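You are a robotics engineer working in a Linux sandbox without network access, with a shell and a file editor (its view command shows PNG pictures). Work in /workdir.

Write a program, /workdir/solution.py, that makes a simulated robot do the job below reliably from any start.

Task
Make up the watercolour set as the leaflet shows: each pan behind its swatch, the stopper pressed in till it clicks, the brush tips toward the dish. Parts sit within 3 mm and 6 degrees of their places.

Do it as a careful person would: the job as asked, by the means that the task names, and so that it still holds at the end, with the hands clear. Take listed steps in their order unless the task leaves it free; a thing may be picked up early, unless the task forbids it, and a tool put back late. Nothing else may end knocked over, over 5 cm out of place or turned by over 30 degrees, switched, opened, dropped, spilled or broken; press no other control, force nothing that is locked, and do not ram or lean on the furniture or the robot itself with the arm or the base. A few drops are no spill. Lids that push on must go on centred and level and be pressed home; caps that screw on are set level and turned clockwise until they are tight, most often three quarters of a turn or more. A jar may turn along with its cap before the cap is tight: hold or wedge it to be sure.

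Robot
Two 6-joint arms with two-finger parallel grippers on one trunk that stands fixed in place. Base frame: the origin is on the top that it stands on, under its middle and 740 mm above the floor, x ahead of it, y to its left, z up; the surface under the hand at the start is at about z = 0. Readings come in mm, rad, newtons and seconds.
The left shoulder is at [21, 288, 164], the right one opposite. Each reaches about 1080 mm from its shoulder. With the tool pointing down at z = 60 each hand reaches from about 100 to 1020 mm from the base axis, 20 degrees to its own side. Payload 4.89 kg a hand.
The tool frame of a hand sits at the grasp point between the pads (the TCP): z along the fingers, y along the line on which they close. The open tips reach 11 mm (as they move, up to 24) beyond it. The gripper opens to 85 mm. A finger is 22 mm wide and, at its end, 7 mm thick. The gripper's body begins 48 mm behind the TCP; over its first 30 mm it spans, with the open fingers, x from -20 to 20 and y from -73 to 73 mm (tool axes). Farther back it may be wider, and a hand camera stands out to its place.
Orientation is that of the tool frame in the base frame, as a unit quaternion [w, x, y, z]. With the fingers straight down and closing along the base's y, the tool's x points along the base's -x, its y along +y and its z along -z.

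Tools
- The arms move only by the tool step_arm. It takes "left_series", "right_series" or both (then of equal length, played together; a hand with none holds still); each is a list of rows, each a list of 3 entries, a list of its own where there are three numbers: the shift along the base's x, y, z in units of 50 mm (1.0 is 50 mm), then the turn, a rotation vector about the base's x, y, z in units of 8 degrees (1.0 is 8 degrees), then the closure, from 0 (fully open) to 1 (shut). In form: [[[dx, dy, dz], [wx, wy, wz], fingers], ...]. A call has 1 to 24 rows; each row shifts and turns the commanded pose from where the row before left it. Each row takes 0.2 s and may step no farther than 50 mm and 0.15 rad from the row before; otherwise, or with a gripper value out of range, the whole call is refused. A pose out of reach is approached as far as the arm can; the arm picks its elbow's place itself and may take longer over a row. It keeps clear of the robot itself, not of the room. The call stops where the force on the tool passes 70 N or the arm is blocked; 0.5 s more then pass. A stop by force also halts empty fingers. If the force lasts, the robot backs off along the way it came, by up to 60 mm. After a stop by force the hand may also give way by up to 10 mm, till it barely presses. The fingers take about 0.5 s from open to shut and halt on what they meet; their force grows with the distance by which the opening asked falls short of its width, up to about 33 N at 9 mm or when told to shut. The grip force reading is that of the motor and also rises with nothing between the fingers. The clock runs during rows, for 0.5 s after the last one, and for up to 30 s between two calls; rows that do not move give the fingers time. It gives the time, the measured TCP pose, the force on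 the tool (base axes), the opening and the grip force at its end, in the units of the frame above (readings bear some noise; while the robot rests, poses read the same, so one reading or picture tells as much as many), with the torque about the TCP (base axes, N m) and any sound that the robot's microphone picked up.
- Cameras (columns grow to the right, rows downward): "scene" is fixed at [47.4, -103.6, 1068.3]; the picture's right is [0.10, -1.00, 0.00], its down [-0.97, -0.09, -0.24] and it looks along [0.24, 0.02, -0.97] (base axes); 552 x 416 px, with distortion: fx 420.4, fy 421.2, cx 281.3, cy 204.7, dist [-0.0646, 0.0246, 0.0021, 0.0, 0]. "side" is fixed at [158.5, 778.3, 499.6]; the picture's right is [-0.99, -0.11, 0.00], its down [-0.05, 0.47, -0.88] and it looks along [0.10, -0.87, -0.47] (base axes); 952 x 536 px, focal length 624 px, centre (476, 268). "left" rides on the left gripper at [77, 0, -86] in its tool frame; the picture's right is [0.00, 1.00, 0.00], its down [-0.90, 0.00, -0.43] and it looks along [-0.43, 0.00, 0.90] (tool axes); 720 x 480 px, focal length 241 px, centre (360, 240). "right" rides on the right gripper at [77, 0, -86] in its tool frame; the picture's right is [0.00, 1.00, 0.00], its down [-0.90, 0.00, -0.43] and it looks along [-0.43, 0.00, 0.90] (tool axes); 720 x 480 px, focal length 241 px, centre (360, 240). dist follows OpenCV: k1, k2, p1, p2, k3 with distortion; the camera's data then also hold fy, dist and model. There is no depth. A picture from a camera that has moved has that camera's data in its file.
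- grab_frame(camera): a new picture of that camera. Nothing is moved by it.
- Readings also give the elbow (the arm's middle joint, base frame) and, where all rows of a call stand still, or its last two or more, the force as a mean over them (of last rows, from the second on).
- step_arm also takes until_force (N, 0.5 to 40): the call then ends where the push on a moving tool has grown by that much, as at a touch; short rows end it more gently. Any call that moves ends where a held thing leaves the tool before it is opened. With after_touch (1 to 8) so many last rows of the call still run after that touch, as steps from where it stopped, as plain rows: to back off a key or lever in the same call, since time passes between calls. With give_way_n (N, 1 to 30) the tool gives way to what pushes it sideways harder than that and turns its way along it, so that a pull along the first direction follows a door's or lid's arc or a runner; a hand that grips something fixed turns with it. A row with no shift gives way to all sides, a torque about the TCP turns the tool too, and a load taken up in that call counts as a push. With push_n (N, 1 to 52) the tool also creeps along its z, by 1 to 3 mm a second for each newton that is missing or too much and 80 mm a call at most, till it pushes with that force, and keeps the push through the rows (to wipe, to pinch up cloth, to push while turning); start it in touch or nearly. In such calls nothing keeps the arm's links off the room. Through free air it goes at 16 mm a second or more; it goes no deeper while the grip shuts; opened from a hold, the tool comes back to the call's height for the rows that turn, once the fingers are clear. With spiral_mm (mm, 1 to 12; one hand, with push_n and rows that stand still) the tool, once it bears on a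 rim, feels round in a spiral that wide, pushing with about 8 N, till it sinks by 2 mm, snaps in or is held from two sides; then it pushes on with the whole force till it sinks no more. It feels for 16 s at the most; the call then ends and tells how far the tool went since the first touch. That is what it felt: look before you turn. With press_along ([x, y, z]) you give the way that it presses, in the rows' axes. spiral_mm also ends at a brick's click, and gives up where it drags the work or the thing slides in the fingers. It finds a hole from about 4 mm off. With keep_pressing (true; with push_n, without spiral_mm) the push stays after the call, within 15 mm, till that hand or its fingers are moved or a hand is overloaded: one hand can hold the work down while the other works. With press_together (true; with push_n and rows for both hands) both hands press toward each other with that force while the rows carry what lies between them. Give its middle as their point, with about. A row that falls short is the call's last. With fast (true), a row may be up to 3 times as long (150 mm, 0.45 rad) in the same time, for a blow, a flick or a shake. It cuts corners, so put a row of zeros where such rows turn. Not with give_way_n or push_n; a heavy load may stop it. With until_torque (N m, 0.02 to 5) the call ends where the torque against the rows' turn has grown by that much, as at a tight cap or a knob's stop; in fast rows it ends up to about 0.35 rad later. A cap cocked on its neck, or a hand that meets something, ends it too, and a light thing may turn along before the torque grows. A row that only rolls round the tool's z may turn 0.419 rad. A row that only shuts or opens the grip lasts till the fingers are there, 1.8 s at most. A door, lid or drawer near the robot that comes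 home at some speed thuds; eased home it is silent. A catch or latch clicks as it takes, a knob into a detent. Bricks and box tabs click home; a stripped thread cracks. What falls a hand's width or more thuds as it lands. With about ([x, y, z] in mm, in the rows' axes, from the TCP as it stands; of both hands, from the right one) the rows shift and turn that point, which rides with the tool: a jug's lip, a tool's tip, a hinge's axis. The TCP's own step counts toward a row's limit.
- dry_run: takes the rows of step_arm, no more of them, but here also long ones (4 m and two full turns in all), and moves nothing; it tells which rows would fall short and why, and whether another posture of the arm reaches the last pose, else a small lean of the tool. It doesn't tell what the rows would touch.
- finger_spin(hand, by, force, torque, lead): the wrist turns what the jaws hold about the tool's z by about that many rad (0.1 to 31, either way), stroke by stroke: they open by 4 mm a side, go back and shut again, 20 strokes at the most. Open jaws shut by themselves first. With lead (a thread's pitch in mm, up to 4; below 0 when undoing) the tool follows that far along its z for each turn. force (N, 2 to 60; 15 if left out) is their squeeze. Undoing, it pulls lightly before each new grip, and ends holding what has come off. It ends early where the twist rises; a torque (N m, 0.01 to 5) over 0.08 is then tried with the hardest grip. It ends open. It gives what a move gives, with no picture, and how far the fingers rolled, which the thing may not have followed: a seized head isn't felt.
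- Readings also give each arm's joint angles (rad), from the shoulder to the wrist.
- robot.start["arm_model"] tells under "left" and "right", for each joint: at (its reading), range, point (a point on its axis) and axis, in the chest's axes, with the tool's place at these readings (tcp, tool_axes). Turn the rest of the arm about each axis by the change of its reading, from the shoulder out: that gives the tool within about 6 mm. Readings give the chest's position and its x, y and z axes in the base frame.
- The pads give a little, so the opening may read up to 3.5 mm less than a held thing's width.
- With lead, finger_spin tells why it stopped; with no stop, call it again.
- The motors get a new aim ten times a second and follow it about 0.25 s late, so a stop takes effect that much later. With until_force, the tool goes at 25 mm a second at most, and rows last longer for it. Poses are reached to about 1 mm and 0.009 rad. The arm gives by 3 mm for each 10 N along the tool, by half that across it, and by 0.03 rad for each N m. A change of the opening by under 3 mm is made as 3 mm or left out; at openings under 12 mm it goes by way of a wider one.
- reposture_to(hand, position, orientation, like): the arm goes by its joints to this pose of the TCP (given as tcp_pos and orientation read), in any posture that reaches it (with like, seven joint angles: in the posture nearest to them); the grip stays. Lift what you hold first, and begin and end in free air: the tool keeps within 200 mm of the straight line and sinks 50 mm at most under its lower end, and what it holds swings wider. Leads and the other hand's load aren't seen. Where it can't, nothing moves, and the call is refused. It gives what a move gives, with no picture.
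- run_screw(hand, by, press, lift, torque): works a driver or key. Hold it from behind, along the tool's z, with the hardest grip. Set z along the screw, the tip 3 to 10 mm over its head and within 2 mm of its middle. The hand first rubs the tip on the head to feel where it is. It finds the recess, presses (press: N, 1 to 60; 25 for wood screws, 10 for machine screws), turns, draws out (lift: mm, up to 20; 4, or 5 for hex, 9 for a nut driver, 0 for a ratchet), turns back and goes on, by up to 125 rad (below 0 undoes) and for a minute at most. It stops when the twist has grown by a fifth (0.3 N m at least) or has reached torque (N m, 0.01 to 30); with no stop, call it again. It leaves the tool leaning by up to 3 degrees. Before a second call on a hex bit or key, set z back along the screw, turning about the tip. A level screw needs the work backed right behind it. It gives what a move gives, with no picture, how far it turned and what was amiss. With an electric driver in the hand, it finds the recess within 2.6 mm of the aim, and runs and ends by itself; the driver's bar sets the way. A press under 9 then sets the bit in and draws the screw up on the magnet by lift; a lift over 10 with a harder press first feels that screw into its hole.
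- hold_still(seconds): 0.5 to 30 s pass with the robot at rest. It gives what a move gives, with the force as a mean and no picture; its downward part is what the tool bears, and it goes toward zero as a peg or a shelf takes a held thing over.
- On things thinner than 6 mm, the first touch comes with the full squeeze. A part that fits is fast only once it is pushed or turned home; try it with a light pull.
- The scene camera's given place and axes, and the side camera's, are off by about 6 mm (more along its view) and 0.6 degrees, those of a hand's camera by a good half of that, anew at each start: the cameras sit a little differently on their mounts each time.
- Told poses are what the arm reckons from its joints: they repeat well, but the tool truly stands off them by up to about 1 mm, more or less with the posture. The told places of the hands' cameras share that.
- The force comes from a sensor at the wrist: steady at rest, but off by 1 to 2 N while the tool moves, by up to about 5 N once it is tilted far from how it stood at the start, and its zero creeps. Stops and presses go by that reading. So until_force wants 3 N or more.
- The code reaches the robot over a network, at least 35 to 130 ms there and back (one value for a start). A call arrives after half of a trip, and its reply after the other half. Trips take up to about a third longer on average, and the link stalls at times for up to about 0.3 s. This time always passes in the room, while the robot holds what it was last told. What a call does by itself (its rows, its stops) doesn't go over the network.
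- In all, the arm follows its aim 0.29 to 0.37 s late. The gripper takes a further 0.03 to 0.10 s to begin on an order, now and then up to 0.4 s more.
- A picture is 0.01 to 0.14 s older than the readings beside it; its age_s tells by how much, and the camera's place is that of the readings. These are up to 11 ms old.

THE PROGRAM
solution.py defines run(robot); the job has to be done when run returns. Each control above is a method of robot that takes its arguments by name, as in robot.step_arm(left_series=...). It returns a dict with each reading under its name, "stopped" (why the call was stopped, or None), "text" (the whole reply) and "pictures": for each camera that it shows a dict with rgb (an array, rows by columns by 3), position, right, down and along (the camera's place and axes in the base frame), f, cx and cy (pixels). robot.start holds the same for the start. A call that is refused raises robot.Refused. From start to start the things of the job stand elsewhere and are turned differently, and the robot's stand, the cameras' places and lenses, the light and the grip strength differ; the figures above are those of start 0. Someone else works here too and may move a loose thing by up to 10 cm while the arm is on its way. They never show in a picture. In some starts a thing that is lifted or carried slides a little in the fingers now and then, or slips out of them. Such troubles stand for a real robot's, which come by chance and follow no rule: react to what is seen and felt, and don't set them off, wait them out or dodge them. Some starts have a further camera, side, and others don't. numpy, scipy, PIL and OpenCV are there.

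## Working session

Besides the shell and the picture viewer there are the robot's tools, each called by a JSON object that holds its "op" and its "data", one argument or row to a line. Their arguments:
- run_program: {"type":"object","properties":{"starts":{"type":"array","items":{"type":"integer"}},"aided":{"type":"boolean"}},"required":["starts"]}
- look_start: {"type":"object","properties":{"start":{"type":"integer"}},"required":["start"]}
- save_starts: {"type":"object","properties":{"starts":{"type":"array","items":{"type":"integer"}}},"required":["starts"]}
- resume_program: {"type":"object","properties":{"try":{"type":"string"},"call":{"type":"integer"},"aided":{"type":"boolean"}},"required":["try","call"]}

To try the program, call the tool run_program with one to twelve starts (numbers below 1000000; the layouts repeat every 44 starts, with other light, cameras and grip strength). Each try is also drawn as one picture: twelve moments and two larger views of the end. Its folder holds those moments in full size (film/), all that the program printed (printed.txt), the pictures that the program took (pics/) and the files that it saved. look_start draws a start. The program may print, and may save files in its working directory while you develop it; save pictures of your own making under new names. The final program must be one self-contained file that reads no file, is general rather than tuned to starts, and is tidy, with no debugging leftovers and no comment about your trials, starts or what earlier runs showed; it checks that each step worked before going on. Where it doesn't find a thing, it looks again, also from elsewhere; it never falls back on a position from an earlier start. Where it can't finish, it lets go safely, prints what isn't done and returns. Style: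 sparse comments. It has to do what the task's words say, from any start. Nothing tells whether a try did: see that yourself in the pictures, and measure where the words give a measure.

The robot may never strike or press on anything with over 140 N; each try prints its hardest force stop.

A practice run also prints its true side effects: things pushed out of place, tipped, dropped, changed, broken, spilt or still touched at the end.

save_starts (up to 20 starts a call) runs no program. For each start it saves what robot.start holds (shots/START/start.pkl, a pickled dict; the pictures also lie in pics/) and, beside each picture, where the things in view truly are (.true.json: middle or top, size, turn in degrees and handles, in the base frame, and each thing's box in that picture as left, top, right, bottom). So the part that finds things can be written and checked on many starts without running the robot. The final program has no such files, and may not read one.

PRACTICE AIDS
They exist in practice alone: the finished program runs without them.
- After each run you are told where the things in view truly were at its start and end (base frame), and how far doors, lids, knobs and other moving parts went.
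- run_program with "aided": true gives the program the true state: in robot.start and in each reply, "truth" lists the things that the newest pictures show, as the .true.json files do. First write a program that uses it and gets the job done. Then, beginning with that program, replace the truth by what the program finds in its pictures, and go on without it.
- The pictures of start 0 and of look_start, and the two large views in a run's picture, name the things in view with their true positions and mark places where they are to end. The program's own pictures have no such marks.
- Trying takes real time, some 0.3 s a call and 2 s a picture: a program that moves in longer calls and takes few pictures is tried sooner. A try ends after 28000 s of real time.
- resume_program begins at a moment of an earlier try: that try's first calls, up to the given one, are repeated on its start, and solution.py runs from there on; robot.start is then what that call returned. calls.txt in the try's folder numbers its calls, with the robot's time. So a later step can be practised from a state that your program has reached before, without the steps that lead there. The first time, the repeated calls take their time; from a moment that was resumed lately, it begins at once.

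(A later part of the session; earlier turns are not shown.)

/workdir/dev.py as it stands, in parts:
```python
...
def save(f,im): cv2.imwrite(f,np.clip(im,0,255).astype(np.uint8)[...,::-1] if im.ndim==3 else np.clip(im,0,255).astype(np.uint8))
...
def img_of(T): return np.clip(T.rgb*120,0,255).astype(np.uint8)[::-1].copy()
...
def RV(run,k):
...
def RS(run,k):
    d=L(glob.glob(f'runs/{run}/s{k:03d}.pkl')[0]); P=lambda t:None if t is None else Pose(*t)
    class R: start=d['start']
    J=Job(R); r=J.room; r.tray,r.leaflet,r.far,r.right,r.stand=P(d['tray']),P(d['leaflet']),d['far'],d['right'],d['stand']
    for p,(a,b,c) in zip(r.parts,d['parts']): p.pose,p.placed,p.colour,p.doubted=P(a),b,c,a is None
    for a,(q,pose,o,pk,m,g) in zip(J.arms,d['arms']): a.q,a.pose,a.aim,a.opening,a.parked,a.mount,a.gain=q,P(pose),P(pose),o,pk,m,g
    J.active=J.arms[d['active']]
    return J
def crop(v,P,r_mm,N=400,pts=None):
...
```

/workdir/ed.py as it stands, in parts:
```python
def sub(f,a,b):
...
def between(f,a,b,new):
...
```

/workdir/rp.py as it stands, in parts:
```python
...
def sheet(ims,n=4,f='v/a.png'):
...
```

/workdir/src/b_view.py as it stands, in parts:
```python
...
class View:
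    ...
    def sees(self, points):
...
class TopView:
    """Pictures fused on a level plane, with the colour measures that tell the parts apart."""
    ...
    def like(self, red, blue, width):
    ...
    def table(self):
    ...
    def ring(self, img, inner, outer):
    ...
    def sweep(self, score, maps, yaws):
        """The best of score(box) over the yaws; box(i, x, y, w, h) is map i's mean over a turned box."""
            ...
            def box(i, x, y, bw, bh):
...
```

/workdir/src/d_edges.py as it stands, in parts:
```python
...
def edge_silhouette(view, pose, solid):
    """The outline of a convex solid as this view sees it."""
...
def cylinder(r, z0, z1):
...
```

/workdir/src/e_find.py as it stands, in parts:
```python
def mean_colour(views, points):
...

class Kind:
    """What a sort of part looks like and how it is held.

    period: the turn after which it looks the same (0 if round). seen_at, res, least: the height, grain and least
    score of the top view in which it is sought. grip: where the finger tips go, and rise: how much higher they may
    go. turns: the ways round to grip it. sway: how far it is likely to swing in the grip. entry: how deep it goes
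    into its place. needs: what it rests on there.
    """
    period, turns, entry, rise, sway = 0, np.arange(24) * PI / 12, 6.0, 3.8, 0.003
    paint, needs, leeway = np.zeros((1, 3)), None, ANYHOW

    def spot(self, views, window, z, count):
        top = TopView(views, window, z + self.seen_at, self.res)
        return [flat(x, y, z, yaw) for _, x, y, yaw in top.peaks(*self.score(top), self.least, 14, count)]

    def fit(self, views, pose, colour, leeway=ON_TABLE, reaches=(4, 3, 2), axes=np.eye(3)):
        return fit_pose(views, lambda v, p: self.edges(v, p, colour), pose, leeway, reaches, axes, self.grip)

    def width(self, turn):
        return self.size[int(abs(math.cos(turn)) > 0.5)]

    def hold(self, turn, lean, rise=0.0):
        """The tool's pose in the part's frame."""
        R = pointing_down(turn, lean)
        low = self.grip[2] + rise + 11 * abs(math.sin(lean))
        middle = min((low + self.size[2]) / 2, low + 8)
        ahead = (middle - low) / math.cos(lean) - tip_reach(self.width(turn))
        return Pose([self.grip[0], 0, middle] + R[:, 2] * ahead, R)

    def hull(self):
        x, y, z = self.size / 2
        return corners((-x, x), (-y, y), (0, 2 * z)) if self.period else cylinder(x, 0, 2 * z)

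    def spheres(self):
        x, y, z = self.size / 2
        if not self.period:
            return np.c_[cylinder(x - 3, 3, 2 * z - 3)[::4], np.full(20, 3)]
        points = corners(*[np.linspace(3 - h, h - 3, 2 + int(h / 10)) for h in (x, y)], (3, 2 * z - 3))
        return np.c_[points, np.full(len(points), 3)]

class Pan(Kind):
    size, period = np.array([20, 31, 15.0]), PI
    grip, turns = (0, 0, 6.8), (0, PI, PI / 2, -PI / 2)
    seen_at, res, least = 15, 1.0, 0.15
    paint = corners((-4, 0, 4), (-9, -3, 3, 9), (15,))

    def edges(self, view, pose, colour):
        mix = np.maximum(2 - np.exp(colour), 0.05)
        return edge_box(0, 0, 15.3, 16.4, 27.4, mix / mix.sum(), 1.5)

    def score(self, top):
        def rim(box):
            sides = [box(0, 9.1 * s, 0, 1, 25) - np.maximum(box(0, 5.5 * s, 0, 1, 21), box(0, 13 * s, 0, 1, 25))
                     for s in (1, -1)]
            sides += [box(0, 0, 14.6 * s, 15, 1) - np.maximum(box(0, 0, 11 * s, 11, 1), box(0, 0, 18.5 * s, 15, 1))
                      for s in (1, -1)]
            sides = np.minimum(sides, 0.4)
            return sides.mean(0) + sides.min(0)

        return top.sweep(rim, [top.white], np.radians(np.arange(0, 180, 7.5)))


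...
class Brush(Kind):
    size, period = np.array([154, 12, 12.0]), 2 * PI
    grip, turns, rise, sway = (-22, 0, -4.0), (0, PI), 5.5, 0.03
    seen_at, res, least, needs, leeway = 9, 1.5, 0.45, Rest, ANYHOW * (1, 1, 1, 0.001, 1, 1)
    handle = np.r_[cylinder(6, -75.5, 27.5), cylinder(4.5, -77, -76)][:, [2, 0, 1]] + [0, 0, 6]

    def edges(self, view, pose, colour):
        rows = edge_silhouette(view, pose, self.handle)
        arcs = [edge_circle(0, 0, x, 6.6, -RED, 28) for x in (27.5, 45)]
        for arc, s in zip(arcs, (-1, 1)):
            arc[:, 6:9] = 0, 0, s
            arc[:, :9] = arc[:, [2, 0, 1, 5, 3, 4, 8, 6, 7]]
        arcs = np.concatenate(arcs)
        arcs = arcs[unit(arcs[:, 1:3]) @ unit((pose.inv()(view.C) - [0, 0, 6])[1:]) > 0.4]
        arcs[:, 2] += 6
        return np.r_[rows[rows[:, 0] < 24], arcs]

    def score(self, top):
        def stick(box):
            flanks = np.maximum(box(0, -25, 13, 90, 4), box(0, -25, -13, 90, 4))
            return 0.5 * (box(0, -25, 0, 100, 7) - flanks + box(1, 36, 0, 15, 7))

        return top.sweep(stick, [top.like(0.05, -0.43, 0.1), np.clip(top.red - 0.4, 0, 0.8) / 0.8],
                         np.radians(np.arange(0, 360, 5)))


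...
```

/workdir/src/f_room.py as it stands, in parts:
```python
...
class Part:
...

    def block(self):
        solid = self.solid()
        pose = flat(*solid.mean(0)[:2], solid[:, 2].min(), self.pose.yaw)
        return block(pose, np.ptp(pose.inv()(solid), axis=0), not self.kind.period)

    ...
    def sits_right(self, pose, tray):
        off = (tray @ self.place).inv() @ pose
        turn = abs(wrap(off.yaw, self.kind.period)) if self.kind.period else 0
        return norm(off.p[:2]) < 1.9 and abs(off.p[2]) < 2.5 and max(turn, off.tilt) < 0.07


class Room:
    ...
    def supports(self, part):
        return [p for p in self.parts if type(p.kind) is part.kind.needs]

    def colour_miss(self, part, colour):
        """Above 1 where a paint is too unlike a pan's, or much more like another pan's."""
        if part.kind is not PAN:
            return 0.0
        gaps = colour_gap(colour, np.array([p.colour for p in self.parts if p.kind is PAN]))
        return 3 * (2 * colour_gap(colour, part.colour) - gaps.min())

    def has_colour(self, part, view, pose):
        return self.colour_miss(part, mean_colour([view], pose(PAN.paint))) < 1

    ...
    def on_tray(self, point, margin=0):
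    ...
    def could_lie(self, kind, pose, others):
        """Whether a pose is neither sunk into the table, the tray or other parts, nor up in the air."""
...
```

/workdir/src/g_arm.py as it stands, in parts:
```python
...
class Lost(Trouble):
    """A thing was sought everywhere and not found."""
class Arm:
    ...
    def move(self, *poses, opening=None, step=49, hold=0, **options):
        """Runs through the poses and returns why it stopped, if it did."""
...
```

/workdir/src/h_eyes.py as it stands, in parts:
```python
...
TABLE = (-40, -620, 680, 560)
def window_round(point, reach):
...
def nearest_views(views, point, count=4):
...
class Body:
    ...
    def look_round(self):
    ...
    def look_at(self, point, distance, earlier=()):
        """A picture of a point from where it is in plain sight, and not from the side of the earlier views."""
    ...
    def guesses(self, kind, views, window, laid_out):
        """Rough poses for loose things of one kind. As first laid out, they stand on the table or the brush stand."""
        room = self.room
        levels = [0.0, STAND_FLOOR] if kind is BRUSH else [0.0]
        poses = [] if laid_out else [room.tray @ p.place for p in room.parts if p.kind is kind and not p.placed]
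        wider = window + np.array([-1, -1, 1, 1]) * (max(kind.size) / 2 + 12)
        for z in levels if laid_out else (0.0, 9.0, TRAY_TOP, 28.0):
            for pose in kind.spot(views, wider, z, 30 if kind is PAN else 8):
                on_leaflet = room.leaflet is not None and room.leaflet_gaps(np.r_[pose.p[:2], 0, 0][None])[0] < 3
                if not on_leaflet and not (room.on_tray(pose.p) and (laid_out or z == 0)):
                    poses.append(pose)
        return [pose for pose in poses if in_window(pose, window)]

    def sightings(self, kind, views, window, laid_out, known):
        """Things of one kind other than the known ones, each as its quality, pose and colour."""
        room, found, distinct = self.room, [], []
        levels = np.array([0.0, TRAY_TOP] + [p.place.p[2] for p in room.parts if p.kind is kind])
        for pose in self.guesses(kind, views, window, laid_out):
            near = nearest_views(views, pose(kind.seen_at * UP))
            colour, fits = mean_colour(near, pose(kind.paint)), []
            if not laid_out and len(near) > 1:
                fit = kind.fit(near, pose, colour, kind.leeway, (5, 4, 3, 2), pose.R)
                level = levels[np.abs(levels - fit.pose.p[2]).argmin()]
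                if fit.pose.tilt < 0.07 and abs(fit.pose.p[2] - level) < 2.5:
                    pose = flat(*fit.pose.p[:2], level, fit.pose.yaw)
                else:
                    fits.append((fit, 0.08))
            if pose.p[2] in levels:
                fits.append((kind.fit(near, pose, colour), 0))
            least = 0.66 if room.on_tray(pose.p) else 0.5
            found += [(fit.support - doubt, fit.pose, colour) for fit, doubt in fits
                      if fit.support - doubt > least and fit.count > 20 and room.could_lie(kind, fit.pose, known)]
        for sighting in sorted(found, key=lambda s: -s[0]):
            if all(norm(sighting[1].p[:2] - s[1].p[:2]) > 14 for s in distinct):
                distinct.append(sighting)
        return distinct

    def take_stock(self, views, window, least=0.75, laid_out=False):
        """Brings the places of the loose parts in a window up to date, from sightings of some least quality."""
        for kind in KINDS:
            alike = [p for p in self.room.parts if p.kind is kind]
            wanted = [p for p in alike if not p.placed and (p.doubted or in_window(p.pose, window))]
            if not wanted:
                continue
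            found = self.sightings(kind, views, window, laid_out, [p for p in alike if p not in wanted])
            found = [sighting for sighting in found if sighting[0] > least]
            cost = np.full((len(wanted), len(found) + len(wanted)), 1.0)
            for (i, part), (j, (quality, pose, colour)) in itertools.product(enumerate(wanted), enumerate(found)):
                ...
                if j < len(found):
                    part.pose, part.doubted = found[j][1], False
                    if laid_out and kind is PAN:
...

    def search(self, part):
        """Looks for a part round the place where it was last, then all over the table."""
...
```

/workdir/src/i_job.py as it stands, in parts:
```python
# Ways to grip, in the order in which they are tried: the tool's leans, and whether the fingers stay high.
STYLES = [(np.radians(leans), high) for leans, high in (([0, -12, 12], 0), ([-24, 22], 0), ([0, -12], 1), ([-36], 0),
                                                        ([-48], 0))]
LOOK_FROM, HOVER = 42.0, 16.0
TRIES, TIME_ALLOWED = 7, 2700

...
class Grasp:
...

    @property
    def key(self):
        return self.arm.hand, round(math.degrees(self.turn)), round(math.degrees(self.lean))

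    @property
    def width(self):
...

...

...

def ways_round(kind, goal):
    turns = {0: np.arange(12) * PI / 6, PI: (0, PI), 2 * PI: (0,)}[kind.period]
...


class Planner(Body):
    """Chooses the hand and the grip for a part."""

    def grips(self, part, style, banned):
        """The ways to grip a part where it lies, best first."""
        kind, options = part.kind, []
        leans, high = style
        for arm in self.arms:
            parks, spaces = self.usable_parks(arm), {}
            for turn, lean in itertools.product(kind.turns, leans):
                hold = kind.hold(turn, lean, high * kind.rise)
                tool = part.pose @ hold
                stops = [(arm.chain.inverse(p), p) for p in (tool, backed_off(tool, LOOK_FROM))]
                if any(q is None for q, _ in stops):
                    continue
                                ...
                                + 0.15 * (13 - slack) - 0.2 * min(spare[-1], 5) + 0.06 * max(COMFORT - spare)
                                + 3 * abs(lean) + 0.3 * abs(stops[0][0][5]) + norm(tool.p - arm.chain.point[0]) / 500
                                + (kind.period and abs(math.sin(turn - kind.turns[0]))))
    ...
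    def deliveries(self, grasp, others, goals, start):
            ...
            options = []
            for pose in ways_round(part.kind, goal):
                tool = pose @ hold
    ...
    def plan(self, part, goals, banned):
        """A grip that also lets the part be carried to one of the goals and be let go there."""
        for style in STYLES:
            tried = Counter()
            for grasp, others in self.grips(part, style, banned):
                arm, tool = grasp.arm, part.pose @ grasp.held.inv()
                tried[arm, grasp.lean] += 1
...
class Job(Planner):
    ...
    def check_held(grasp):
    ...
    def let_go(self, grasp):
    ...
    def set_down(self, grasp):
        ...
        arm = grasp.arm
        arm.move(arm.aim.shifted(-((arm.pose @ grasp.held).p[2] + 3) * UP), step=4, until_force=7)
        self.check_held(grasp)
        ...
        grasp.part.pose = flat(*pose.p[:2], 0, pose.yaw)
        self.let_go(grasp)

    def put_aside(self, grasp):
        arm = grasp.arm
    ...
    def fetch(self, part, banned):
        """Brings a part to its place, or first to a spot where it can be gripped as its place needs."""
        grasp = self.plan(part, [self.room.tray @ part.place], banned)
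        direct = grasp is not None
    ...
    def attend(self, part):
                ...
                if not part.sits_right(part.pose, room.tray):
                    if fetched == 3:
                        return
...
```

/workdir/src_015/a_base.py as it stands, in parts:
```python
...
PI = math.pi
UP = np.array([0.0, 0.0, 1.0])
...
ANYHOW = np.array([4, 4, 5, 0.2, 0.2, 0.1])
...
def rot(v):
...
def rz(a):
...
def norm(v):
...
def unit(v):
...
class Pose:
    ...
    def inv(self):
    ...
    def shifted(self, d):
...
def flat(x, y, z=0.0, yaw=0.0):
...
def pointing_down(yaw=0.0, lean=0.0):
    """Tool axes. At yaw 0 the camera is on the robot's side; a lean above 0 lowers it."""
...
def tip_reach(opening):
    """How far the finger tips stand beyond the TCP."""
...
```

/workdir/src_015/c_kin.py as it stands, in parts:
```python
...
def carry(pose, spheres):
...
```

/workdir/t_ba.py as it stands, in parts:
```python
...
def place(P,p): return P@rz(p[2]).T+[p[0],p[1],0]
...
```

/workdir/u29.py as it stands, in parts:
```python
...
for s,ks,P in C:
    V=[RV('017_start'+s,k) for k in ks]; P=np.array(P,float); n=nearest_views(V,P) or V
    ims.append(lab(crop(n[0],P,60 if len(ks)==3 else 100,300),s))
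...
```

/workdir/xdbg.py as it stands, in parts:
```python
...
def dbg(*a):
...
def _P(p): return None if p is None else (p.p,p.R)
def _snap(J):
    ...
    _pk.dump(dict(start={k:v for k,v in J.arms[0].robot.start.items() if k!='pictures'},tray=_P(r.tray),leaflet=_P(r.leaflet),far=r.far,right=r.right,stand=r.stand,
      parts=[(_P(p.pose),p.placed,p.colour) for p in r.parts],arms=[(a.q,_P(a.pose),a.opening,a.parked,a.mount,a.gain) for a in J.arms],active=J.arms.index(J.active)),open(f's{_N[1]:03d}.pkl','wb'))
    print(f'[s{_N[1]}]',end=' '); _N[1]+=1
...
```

View /workdir/v/a.png

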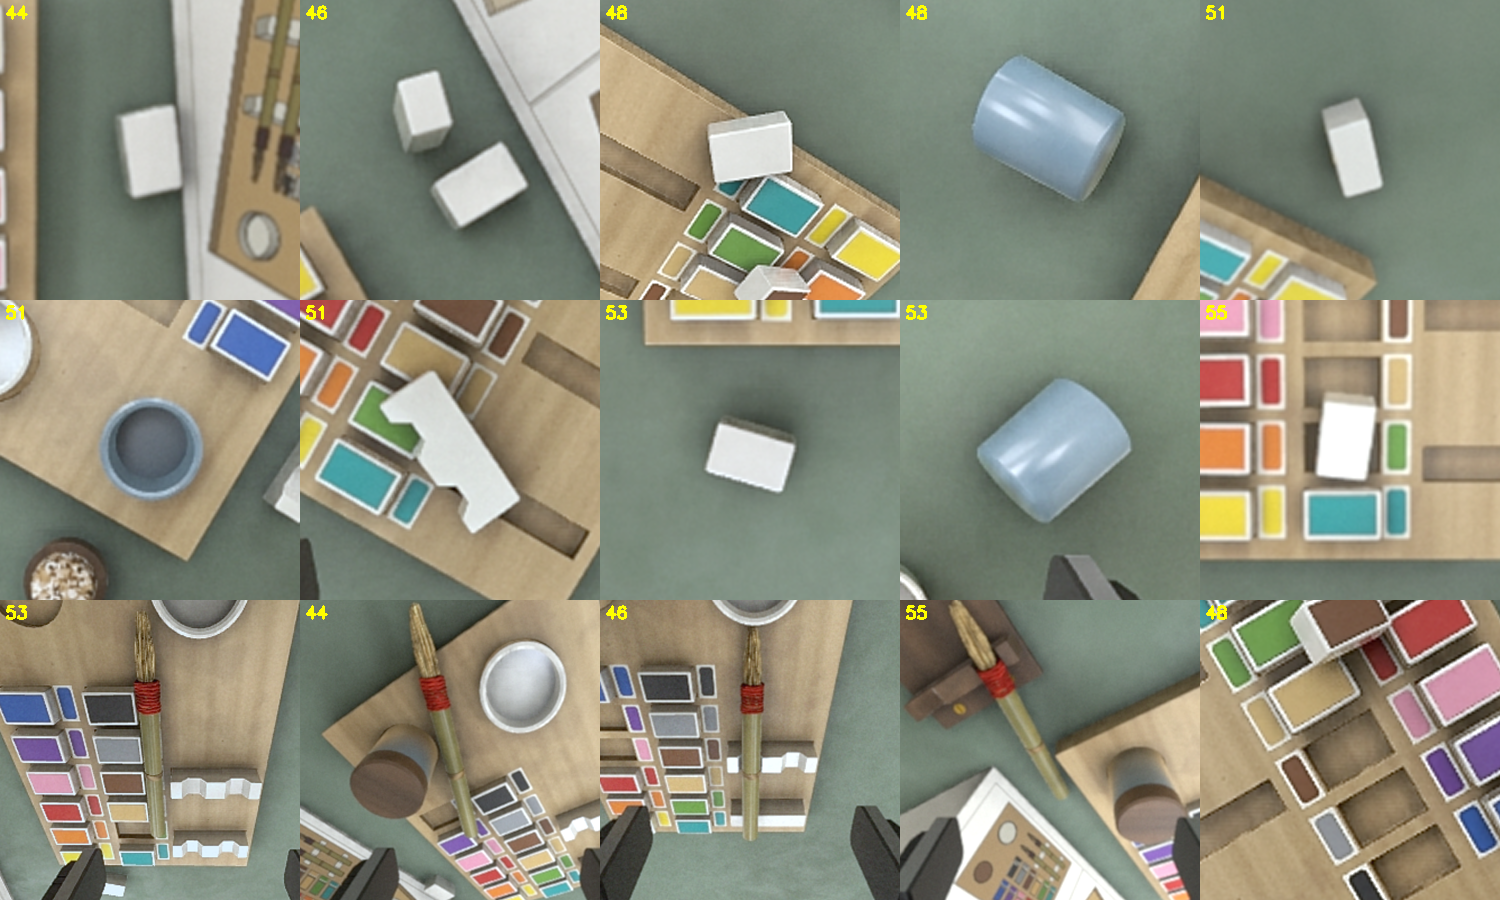

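```bash
cd /workdir && cp -r src src_017 && python - <<'E'
from ed import *
between('e_find.py',"class Kind:","    def spot(self",'''class Kind:
    """What a sort of part looks like and how it is held.

    period: the turn after which it looks the same (0 if round). seen_at, res, least: the height, grain and least
    score of the top view in which it is sought. grip: where the finger tips go. turns: the ways round to grip it.
    styles: batches of the tool's lean and the grip's offset, in the order in which they are tried. sway: how far
    it is likely to swing in the grip. entry: how deep it goes into its place. needs: what it rests on there.
    """
    period, turns, entry, sway = 0, np.arange(24) * PI / 12, 6.0, 0.003
    paint, needs, leeway, frame = np.zeros((1, 3)), None, ANYHOW, flat(0, 0)
    styles = [style([0, -12, 12]), style([-24, 22]), style([0, -12], up=3.8), style([-36]), style([-48])]

    def __init__(self):
        self.upright = self
        rolls = {0: (0,), PI: (0, PI / 2), 2 * PI: ()}[self.period]
        self.fallen = [Fallen(self, PI / 2, roll) for roll in rolls] + [Fallen(self, PI, roll) for roll in rolls[:1]]

    def tint(self, top):
        return np.clip((top.white - 0.2) / 0.25, 0, 1)

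''')
sub('e_find.py',"class Kind:",'''def style(leans, along=(0,), up=0.0):
    return [(math.radians(lean), np.array([x, 0, up])) for lean in leans for x in along]


class Kind:''')
between('e_find.py',"    def hold(self","    def hull(self",'''    def hold(self, turn, lean, offset):
        """The tool's pose in the part's frame."""
        R, (x, _, z) = pointing_down(turn, lean), self.grip + offset
        low = z + 11 * abs(math.sin(lean))
        middle = min((low + self.size[2]) / 2, low + 8)
        ahead = (middle - low) / math.cos(lean) - tip_reach(self.width(turn))
        return Pose([x, 0, middle] + R[:, 2] * ahead, R)

    def ways_round(self, pose):
        turns = {0: np.arange(12) * PI / 6, PI: (0, PI), 2 * PI: (0,)}[self.period]
        return [pose @ flat(0, 0, 0, turn) for turn in turns]

    def landings(self, goal, turn, lean):
        """The poses in which a grip may set the part down at a goal."""
        return self.ways_round(goal)

''')
sub('e_find.py',"class Pan(Kind):",'''class Fallen(Kind):
    """A part upside down, or on its side with its top toward x. It is righted by quarter turns of the hand."""
    res, least = 1.5, 0.35
    styles = [style([-50, 40, -56, 34]), style([0, -12, 12]), style([-24, 22, 0], up=4)]

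    def __init__(self, upright, pitch, roll):
        R = rot([0, pitch, 0]) @ rz(roll)
        self.upright, self.size = upright, np.abs(R @ upright.size)
        self.grip, self.seen_at = self.size[2] / 2 * UP, self.size[2] - 0.15 * self.size[2] * (not upright.period)
        self.frame = Pose(self.grip - R[:, 2] * upright.size[2] / 2, R)
        self.period = upright.period if pitch == PI else 2 * PI
        self.turns = upright.turns if pitch == PI else (0, PI, PI / 2, -PI / 2)

    def hull(self):
        return self.frame(self.upright.hull())

    def spheres(self):
        return carry(self.frame, self.upright.spheres())

    def edges(self, view, pose, colour):
        return edge_silhouette(view, pose, self.hull())

    def score(self, top):
        w, h, _ = self.size * (1 if self.period else 0.9)

        def patch(box):
            around = [box(0, s * (w / 2 + 5), 0, 4, h) for s in (1, -1)]
            around += [box(0, 0, s * (h / 2 + 5), w, 4) for s in (1, -1)]
            return box(0, 0, 0, w - 2, h - 2) - np.mean(around, 0)

        return top.sweep(patch, [self.upright.tint(top)], np.radians(np.arange(0, 180, 10)))

    def hold(self, turn, lean, offset):
        R, slant = pointing_down(turn, lean), 0.95 if abs(lean) > 0.5 else abs(lean)
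        room = min(self.size[2], self.width(turn + PI / 2)) if abs(lean) > 0.5 else self.size[2]
        depth = min(6, (room / 2 - 2 - 11 * math.sin(slant)) / math.cos(slant)) - offset[2]
        return Pose(self.grip + R[:, 2] * (depth - tip_reach(self.width(turn))), R)

    def landings(self, goal, turn, lean):
        R = np.eye(3)
        if abs(lean) > 0.5:
            R = rot(rz(turn)[:, 1] * math.copysign(PI / 2, lean))
            if (R @ self.frame.R)[2, 2] < self.frame.R[2, 2] + 0.5:
                return []
        tipped = Pose(-R @ self.grip * (1, 1, 0) - (self.hull() @ R[2]).min() * UP, R)
        return [goal @ flat(0, 0, 0, yaw) @ tipped for yaw in np.arange(8) * PI / 4]


class Pan(Kind):''')
sub('e_find.py','''    def score(self, top):
        rim = top.ring(top.light, 17, 20) - top.ring(top.light, 11, 15.5)
        return top.ring(top.like(-0.27, 0.14, 0.13), 0, 20)''','''    def tint(self, top):
        return top.like(-0.27, 0.14, 0.13)

    def score(self, top):
        rim = top.ring(top.light, 17, 20) - top.ring(top.light, 11, 15.5)
        return top.ring(self.tint(top), 0, 20)''')
sub('e_find.py','''    def score(self, top):
        brown = top.like(0.2, -0.17, 0.09)
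''','''    def hull(self):
        return np.r_[cylinder(17, 0, 8), cylinder(20.3, 8, 20)]

    def tint(self, top):
        return top.like(0.2, -0.17, 0.09)

    def score(self, top):
        brown = self.tint(top)
''')
sub('e_find.py',"grip, turns, rise, sway = (-22, 0, -4.0), (0, PI), 5.5, 0.03","""grip, turns, sway = (-22, 0, -4.0), (0, PI), 0.03
    styles = [style([0, -12, 12]), style([-24, 22]), style([0, -12], up=5.5), style([-36]),
              style([0, -12], (-15, 15, 30, -30, 45, -44, 58), 5.5), style([-24, 22], (-30, 0, 30, 58), 5.5)]""")
# room
sub('f_room.py',"        return norm(off.p[:2]) < 1.9 and abs(off.p[2]) < 2.5 and max(turn, off.tilt) < 0.07\n",
'''        return not self.fallen and norm(off.p[:2]) < 1.9 and abs(off.p[2]) < 2.5 and max(turn, off.tilt) < 0.07

    def come_to_rest(self, pose):
        """Notes how the part lies on the table once it has been let go in a pose."""
        upright = self.kind.upright
        lies = [(kind, way @ kind.frame.inv()) for kind in (upright, *upright.fallen)
                for way in upright.ways_round(pose @ self.kind.frame)]
        self.kind, pose = min(lies, key=lambda lie: round(lie[1].tilt, 2))
        self.pose = flat(*pose(self.kind.size[2] / 2 * UP)[:2], 0, pose.yaw)
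''')
sub('f_room.py',"    def block(self):",'''    @property
    def fallen(self):
        return self.kind is not self.kind.upright

    def block(self):''')
sub('f_room.py',"if type(p.kind) is part.kind.needs]","if type(p.kind.upright) is part.kind.upright.needs]")
sub('f_room.py',"        if part.kind is not PAN:\n","        if part.colour is None:\n")
sub('f_room.py',"for p in self.parts if p.kind is PAN]","for p in self.parts if p.colour is not None]")
sub('f_room.py',"        return self.colour_miss(part, mean","        return part.fallen or self.colour_miss(part, mean")
# eyes
sub('h_eyes.py',"poses = [] if laid_out else [room.tray @ p.place for p in room.parts if p.kind is kind and not p.placed]",
 "poses = [room.tray @ p.place for p in room.parts if p.kind.upright is kind and not p.placed and not laid_out]")
sub('h_eyes.py',"[p.place.p[2] for p in room.parts if p.kind is kind]","[p.place.p[2] for p in room.parts if p.kind.upright is kind]")
sub('h_eyes.py',"alike = [p for p in self.room.parts if p.kind is kind]","alike = [p for p in self.room.parts if p.kind.upright is kind]")
sub('h_eyes.py',"part.pose, part.doubted = found[j][1], False","part.kind, part.pose, part.doubted = kind, found[j][1], False")
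between('h_eyes.py',"    def search(self",None,'''    def find_fallen(self, part, views, window):
        """Takes a part to be the best sighting of its sort on its side or upside down, if there is one."""
        upright = part.kind.upright
        known = [p for p in self.room.parts if p is not part and p.pose is not None and not p.doubted]
        found = [(quality, kind, pose) for kind in upright.fallen
                 for quality, pose, _ in self.sightings(kind, views, window, False, known) if quality > 0.7]
        if found:
            _, kind, pose = max(found, key=lambda sighting: sighting[0])
            near = nearest_views(views, pose(kind.seen_at * UP))
            part.pose = max((pose, pose @ flat(0, 0, 0, PI)),
                            key=lambda p: upright.fit(near, p @ kind.frame, part.colour, ANYHOW / 20, (2,)).count)
            part.kind, part.doubted = kind, False
            dbg('fallen', part.name, kind.size, part.pose.p, np.degrees(part.pose.yaw), np.degrees(part.pose.tilt), _)

    def is_seen(self, part, views, window):
        self.take_stock(views, window)
        if part.doubted:
            self.find_fallen(part, views, window)
        return not part.doubted

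    def search(self, part):
        """Looks for a part round the place where it was last, then all over the table."""
        views = []
        if part.pose is not None:
            point = np.r_[part.pose.p[:2], 10]
            for distance in (220, 220, 290):
                views += self.look_at(point, distance, views)
                if len(views) > 1 and self.is_seen(part, views, window_round(point, 150)):
                    return
        views += self.look_round()
        if self.is_seen(part, views, TABLE):
            return
        for x, y in itertools.product((370, 220, 520, 70), (-420, -250, -85, 85, 250, 420)):
            point = np.array([x, y, 10.0])
            more = self.look_at(point, 240)
            views += more
            if more and self.is_seen(part, nearest_views(views, point, 3), window_round(point, 130)):
                return
        self.take_stock(views, TABLE, 0.55)
        if part.doubted:
            raise Lost(f'the {part.name} was not found')
''')
# job
between('i_job.py',"# Ways to grip, in the order","LOOK_FROM, HOVER","")
sub('i_job.py',"TRIES, TIME_ALLOWED = 7, 2700","TRIES, MOVES, TIME_ALLOWED = 12, 6, 2700")
sub('i_job.py',"fetched == 3","fetched == MOVES")
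between('i_job.py',"def ways_round(kind","class Planner","")
sub('i_job.py',"""        leans, high = style
""","")
sub('i_job.py',"""            for turn, lean in itertools.product(kind.turns, leans):
                hold = kind.hold(turn, lean, high * kind.rise)
""","""            for turn, (lean, offset) in itertools.product(kind.turns, batch):
                hold = kind.hold(turn, lean, offset)
""")
sub('i_job.py',"def grips(self, part, style, banned)","def grips(self, part, batch, banned)")
sub('i_job.py',"""        for style in STYLES:
            tried = Counter()
            for grasp, others in self.grips(part, style, banned):
""","""        for batch in part.kind.styles:
            tried = Counter()
            for grasp, others in self.grips(part, batch, banned):
""")
sub('i_job.py',"                if any(q is None for q, _ in stops):","                if any(q is None for q, _ in stops) or not kind.landings(part.pose, turn, lean):")
sub('i_job.py',"for pose in ways_round(part.kind, goal):","for pose in part.kind.landings(goal, grasp.turn, grasp.lean):")
sub('i_job.py',"+ 3 * abs(lean) + 0.3","+ 3 * abs(lean) + abs(offset[0]) / 40 + 0.3")
between('i_job.py',"        arm.move(arm.aim.shifted(-((arm.pose @ grasp.held)","        self.let_go(grasp)\n\n    def put_aside","""        height = (arm.pose @ grasp.held)(grasp.part.kind.hull())[:, 2].min()
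        arm.move(arm.aim.shifted(-(height + 3) * UP), step=4, until_force=7)
        self.check_held(grasp)
        grasp.part.come_to_rest(arm.pose @ grasp.held)
""")
sub('i_job.py',"grasp = self.plan(part, [self.room.tray @ part.place], banned)","grasp = None if part.fallen else self.plan(part, [self.room.tray @ part.place], banned)")
sub('i_job.py','"""Brings a part to its place, or first to a spot where it can be gripped as its place needs."""','"""Brings a part to its place, or first to a spot on the table, to be righted or gripped anew."""')
sub('/workdir/xdbg.py',"parts=[(_P(p.pose),p.placed,p.colour) for p in r.parts]","parts=[(_P(p.pose),p.placed,p.colour) for p in r.parts],lies=[([p.kind.upright]+p.kind.upright.fallen).index(p.kind) for p in r.parts]")
sub('/workdir/dev.py',"    J.active=J.arms[d['active']]","    for p,k in zip(r.parts,d.get('lies',[])): p.kind=([p.kind]+p.kind.fallen)[k]\n    J.active=J.arms[d['active']]")
E
cat > u30.py <<'E'
from rp import *
C=[('44',11,(43,44,45),5,(442,19,8)),('46',10,(38,39,40),3,(507,103,8)),('46',12,(43,44,45),4,(499,138,16)),('48',18,(69,70,71),10,(339,122,26)),('48',23,(82,83,84),12,(206,-15,20)),('51',20,(73,74,75),11,(396,174,10)),('51',26,(90,91,92),14,(0,0,0)),('51',28,(95,96,97),15,(339,80,31)),('53',12,(50,51,52),7,(406,123,8)),('53',18,(72,73,74),12,(313,-397,20)),('55',10,(46,47,48),7,(314,82,26)),('48',16,(64,65,66),9,(0,0,0))]
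ims=[]
for s,sn,ks,i,P in C:
    run='017_start'+s; J=RS(run,sn); part=J.room.parts[i]; V=[RV(run,k) for k in ks]; pt=part.pose.p
    for n in (2,3):
        part.doubted=True; t=time.time(); J.find_fallen(part,V[:n],window_round(pt,150))
        if not part.doubted: break
    print('  ',s,part.name,P,n,round(time.time()-t,1),'NONE' if part.doubted else '')
    if not part.doubted:
        v=nearest_views(V,part.pose.p+10*UP)[0]; im=crop(v,part.pose(part.kind.grip),45,260,np.r_[part.pose(part.kind.edges(v,part.pose,None)[:,:3]),(part.pose@part.kind.frame)(np.outer(np.arange(0,14),UP)+part.kind.upright.size[2]*UP)]); ims.append(im)
sheet(ims,6)
E
python u30.py
```

```text
fallen blue pan [20. 31. 15.] [443.79  19.06   1.09] 12.04 13.38 0.86
   44 blue pan (442, 19, 8) 2 0.9 
fallen pink pan [20. 31. 15.] [505.62 102.35  -0.  ] 93.5 0.0 0.79
   46 pink pan (507, 103, 8) 2 1.1 
fallen purple pan [15. 20. 31.] [497.82 136.6   -0.  ] 164.06 0.0 0.98
   46 purple pan (499, 138, 16) 2 1.2 
fallen grey pan [20. 31. 15.] [338.11 122.63  18.  ] 129.23 0.0 0.94
   48 grey pan (339, 122, 26) 2 0.9 
fallen pot [42. 40. 40.] [204.46  -7.85   0.  ] -0.16 0.0 0.97
   48 pot (206, -15, 20) 2 0.8 
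fallen black pan [15. 31. 20.] [395.11 175.45   0.  ] -129.94 0.0 0.92
   51 black pan (396, 174, 10) 2 0.9 
   51 stopper (0, 0, 0) 3 0.7 NONE
fallen left rest [24. 62. 14.] [340.19  81.04  24.17] 64.71 14.74 0.81
   51 left rest (339, 80, 31) 2 0.9 
fallen green pan [20. 31. 15.] [405.62 123.95  -0.  ] 74.29 0.0 0.82
   53 green pan (406, 123, 8) 2 1.1 
fallen pot [42. 40. 40.] [ 312.39 -396.76    0.  ] 132.08 0.0 1.0
   53 pot (313, -397, 20) 2 0.8 
fallen green pan [20. 31. 15.] [316.19  73.73  17.37] -6.32 19.56 0.92
   55 green pan (314, 82, 26) 2 0.9 
   48 brown pan (0, 0, 0) 3 1.2 NONE
```

View /workdir/v/a.png

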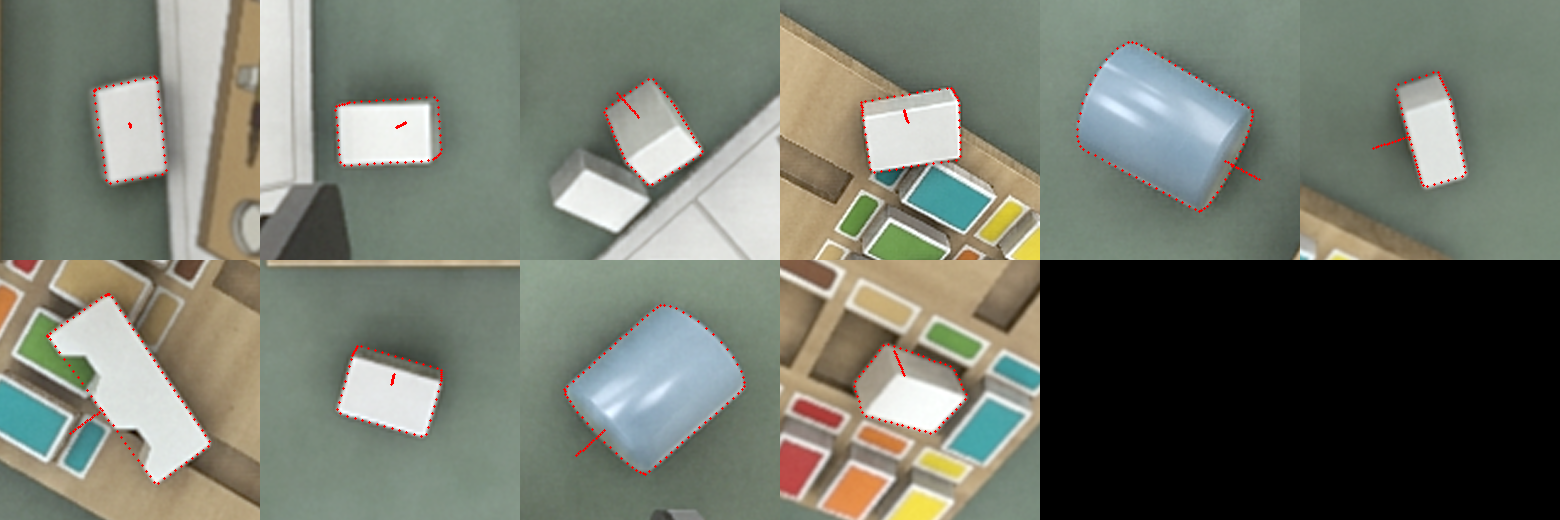

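```bash
cd /workdir && python - <<'E'
from ed import *
between('h_eyes.py',"            near = nearest_views(views, pose(kind.seen_at * UP))\n            part.pose = max","            part.kind, part.doubted = kind","""            ways = (pose, pose @ flat(0, 0, 0, PI))
            part.pose = max(ways, key=lambda way: upright.shows_top(views, way @ kind.frame, part.colour))
""")
sub('e_find.py',"    def width(self, turn):",'''    def shows_top(self, views, pose, colour):
        """Above 0 where the views bear out that the part's top is where a pose has it, below 0 where they deny it."""
        top = pose(self.size[2] * UP)
        facing = [v for v in views if v.sees(top[None])[0] and unit(v.C - top) @ pose.R[:, 2] > 0.2]
        return self.fit(facing, pose, colour, ANYHOW / 10, (2, 2)).support - 0.7 if facing else 0.0

    def width(self, turn):''')
sub('h_eyes.py',"np.degrees(part.pose.tilt), _)","np.degrees(part.pose.tilt), _, np.array([upright.shows_top(views, way @ kind.frame, part.colour) for way in ways]))")
E
python u30.py | grep -E "^fallen.*(15\. [23]|42|24)"; cat > u31.py <<'E'
from rp import *
for s,sn,ks,i,kk in [('51',26,(90,91,92),14,2),('48',16,(64,65,66),9,0)]:
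    run='017_start'+s; J=RS(run,sn); part=J.room.parts[i]; V=[RV(run,k) for k in ks]; kind=([part.kind]+part.kind.fallen)[kk]
    w=window_round(part.pose.p,150); known=[p for p in J.room.parts if p.placed and p.kind is part.kind]
    for g in J.guesses(kind,V,w,False):
        near=nearest_views(V,g(kind.seen_at*UP)); c=mean_colour(near,g(kind.paint)); f=kind.fit(near,g,c,kind.leeway,(5,4,3,2),g.R)
        if kk or (f.support>0.5 and J.room.on_tray(g.p) and J.room.could_lie(kind,f.pose,known)): print(s,g.p,len(near),round(f.support,2),f.pose.p,round(np.degrees(f.pose.tilt)),J.room.could_lie(kind,f.pose,known))
    if kk: T=TopView(V,w,17,1); a=np.hstack([img_of(T),np.repeat((STOPPER.tint(T)*255).astype(np.uint8)[::-1,:,None],3,2)])
    else: b=np.hstack([crop(v,(380,80,35),50,301) for v in V])
save('v/a.png',np.hstack([a,b]))
E
python u31.py | head -20
```

```text
fallen purple pan [15. 20. 31.] [497.82 136.6   -0.  ] -15.94 0.0 0.98 [-0.32  0.  ]
fallen pot [42. 40. 40.] [204.46  -7.85   0.  ] 179.84 0.0 0.97 [-0.29  0.  ]
fallen black pan [15. 31. 20.] [395.11 175.45   0.  ] 50.06 0.0 0.92 [0. 0.]
fallen left rest [24. 62. 14.] [340.19  81.04  24.17] 64.71 14.74 0.81 [ 0.   -0.44]
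fallen pot [42. 40. 40.] [ 312.39 -396.76    0.  ] -47.92 0.0 1.0 [-0.23  0.  ]
51 [ 397.2 -165.8    0. ] 3 0.7 [ 400.04 -169.28   -1.09] 9 False
51 [ 398.7 -161.3    9. ] 3 0.71 [ 399.36 -168.54   -1.1 ] 8 False
48 [393.9  67.   18. ] 3 0.62 [390.48  69.16  18.56] 21 True
48 [383.9 111.   18. ] 3 0.57 [384.17 113.57  17.03] 15 True
48 [384.9 -24.   18. ] 3 0.51 [382.38 -24.29  18.37] 6 True
48 [378.9  13.   18. ] 3 0.59 [377.07   6.53  14.99] 12 True
48 [412.9 -21.   28. ] 3 0.52 [411.7  -19.74  27.46] 13 True
48 [385.9  53.   28. ] 3 0.55 [385.33  53.01  25.83] 4 True
48 [409.9  21.   28. ] 3 0.51 [409.97  17.34  26.04] 19 True
48 [385.9   4.   28. ] 3 0.52 [386.31   5.66  24.86] 12 True
48 [341.9   4.   28. ] 3 0.58 [346.62   3.61  27.05] 18 True
48 [360.9  31.   28. ] 3 0.58 [357.18  30.05  31.85] 10 True
48 [355.9  88.   28. ] 3 0.61 [355.95  88.19  25.08] 8 True
48 [385.9  28.   28. ] 3 0.51 [382.56  27.65  26.79] 20 True
48 [360.9  70.   28. ] 3 0.55 [366.12  67.8   27.85] 12 True
48 [323.9  27.   28. ] 3 0.51 [326.9   18.83  33.9 ] 37 True
48 [355.9   0.   28. ] 3 0.65 [354.31   4.55  34.02] 3 True
48 [405.9  88.   28. ] 3 0.57 [407.43  88.27  25.16] 9 True
48 [387.9  70.   28. ] 3 0.59 [385.31  69.87  26.2 ] 13 True
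```

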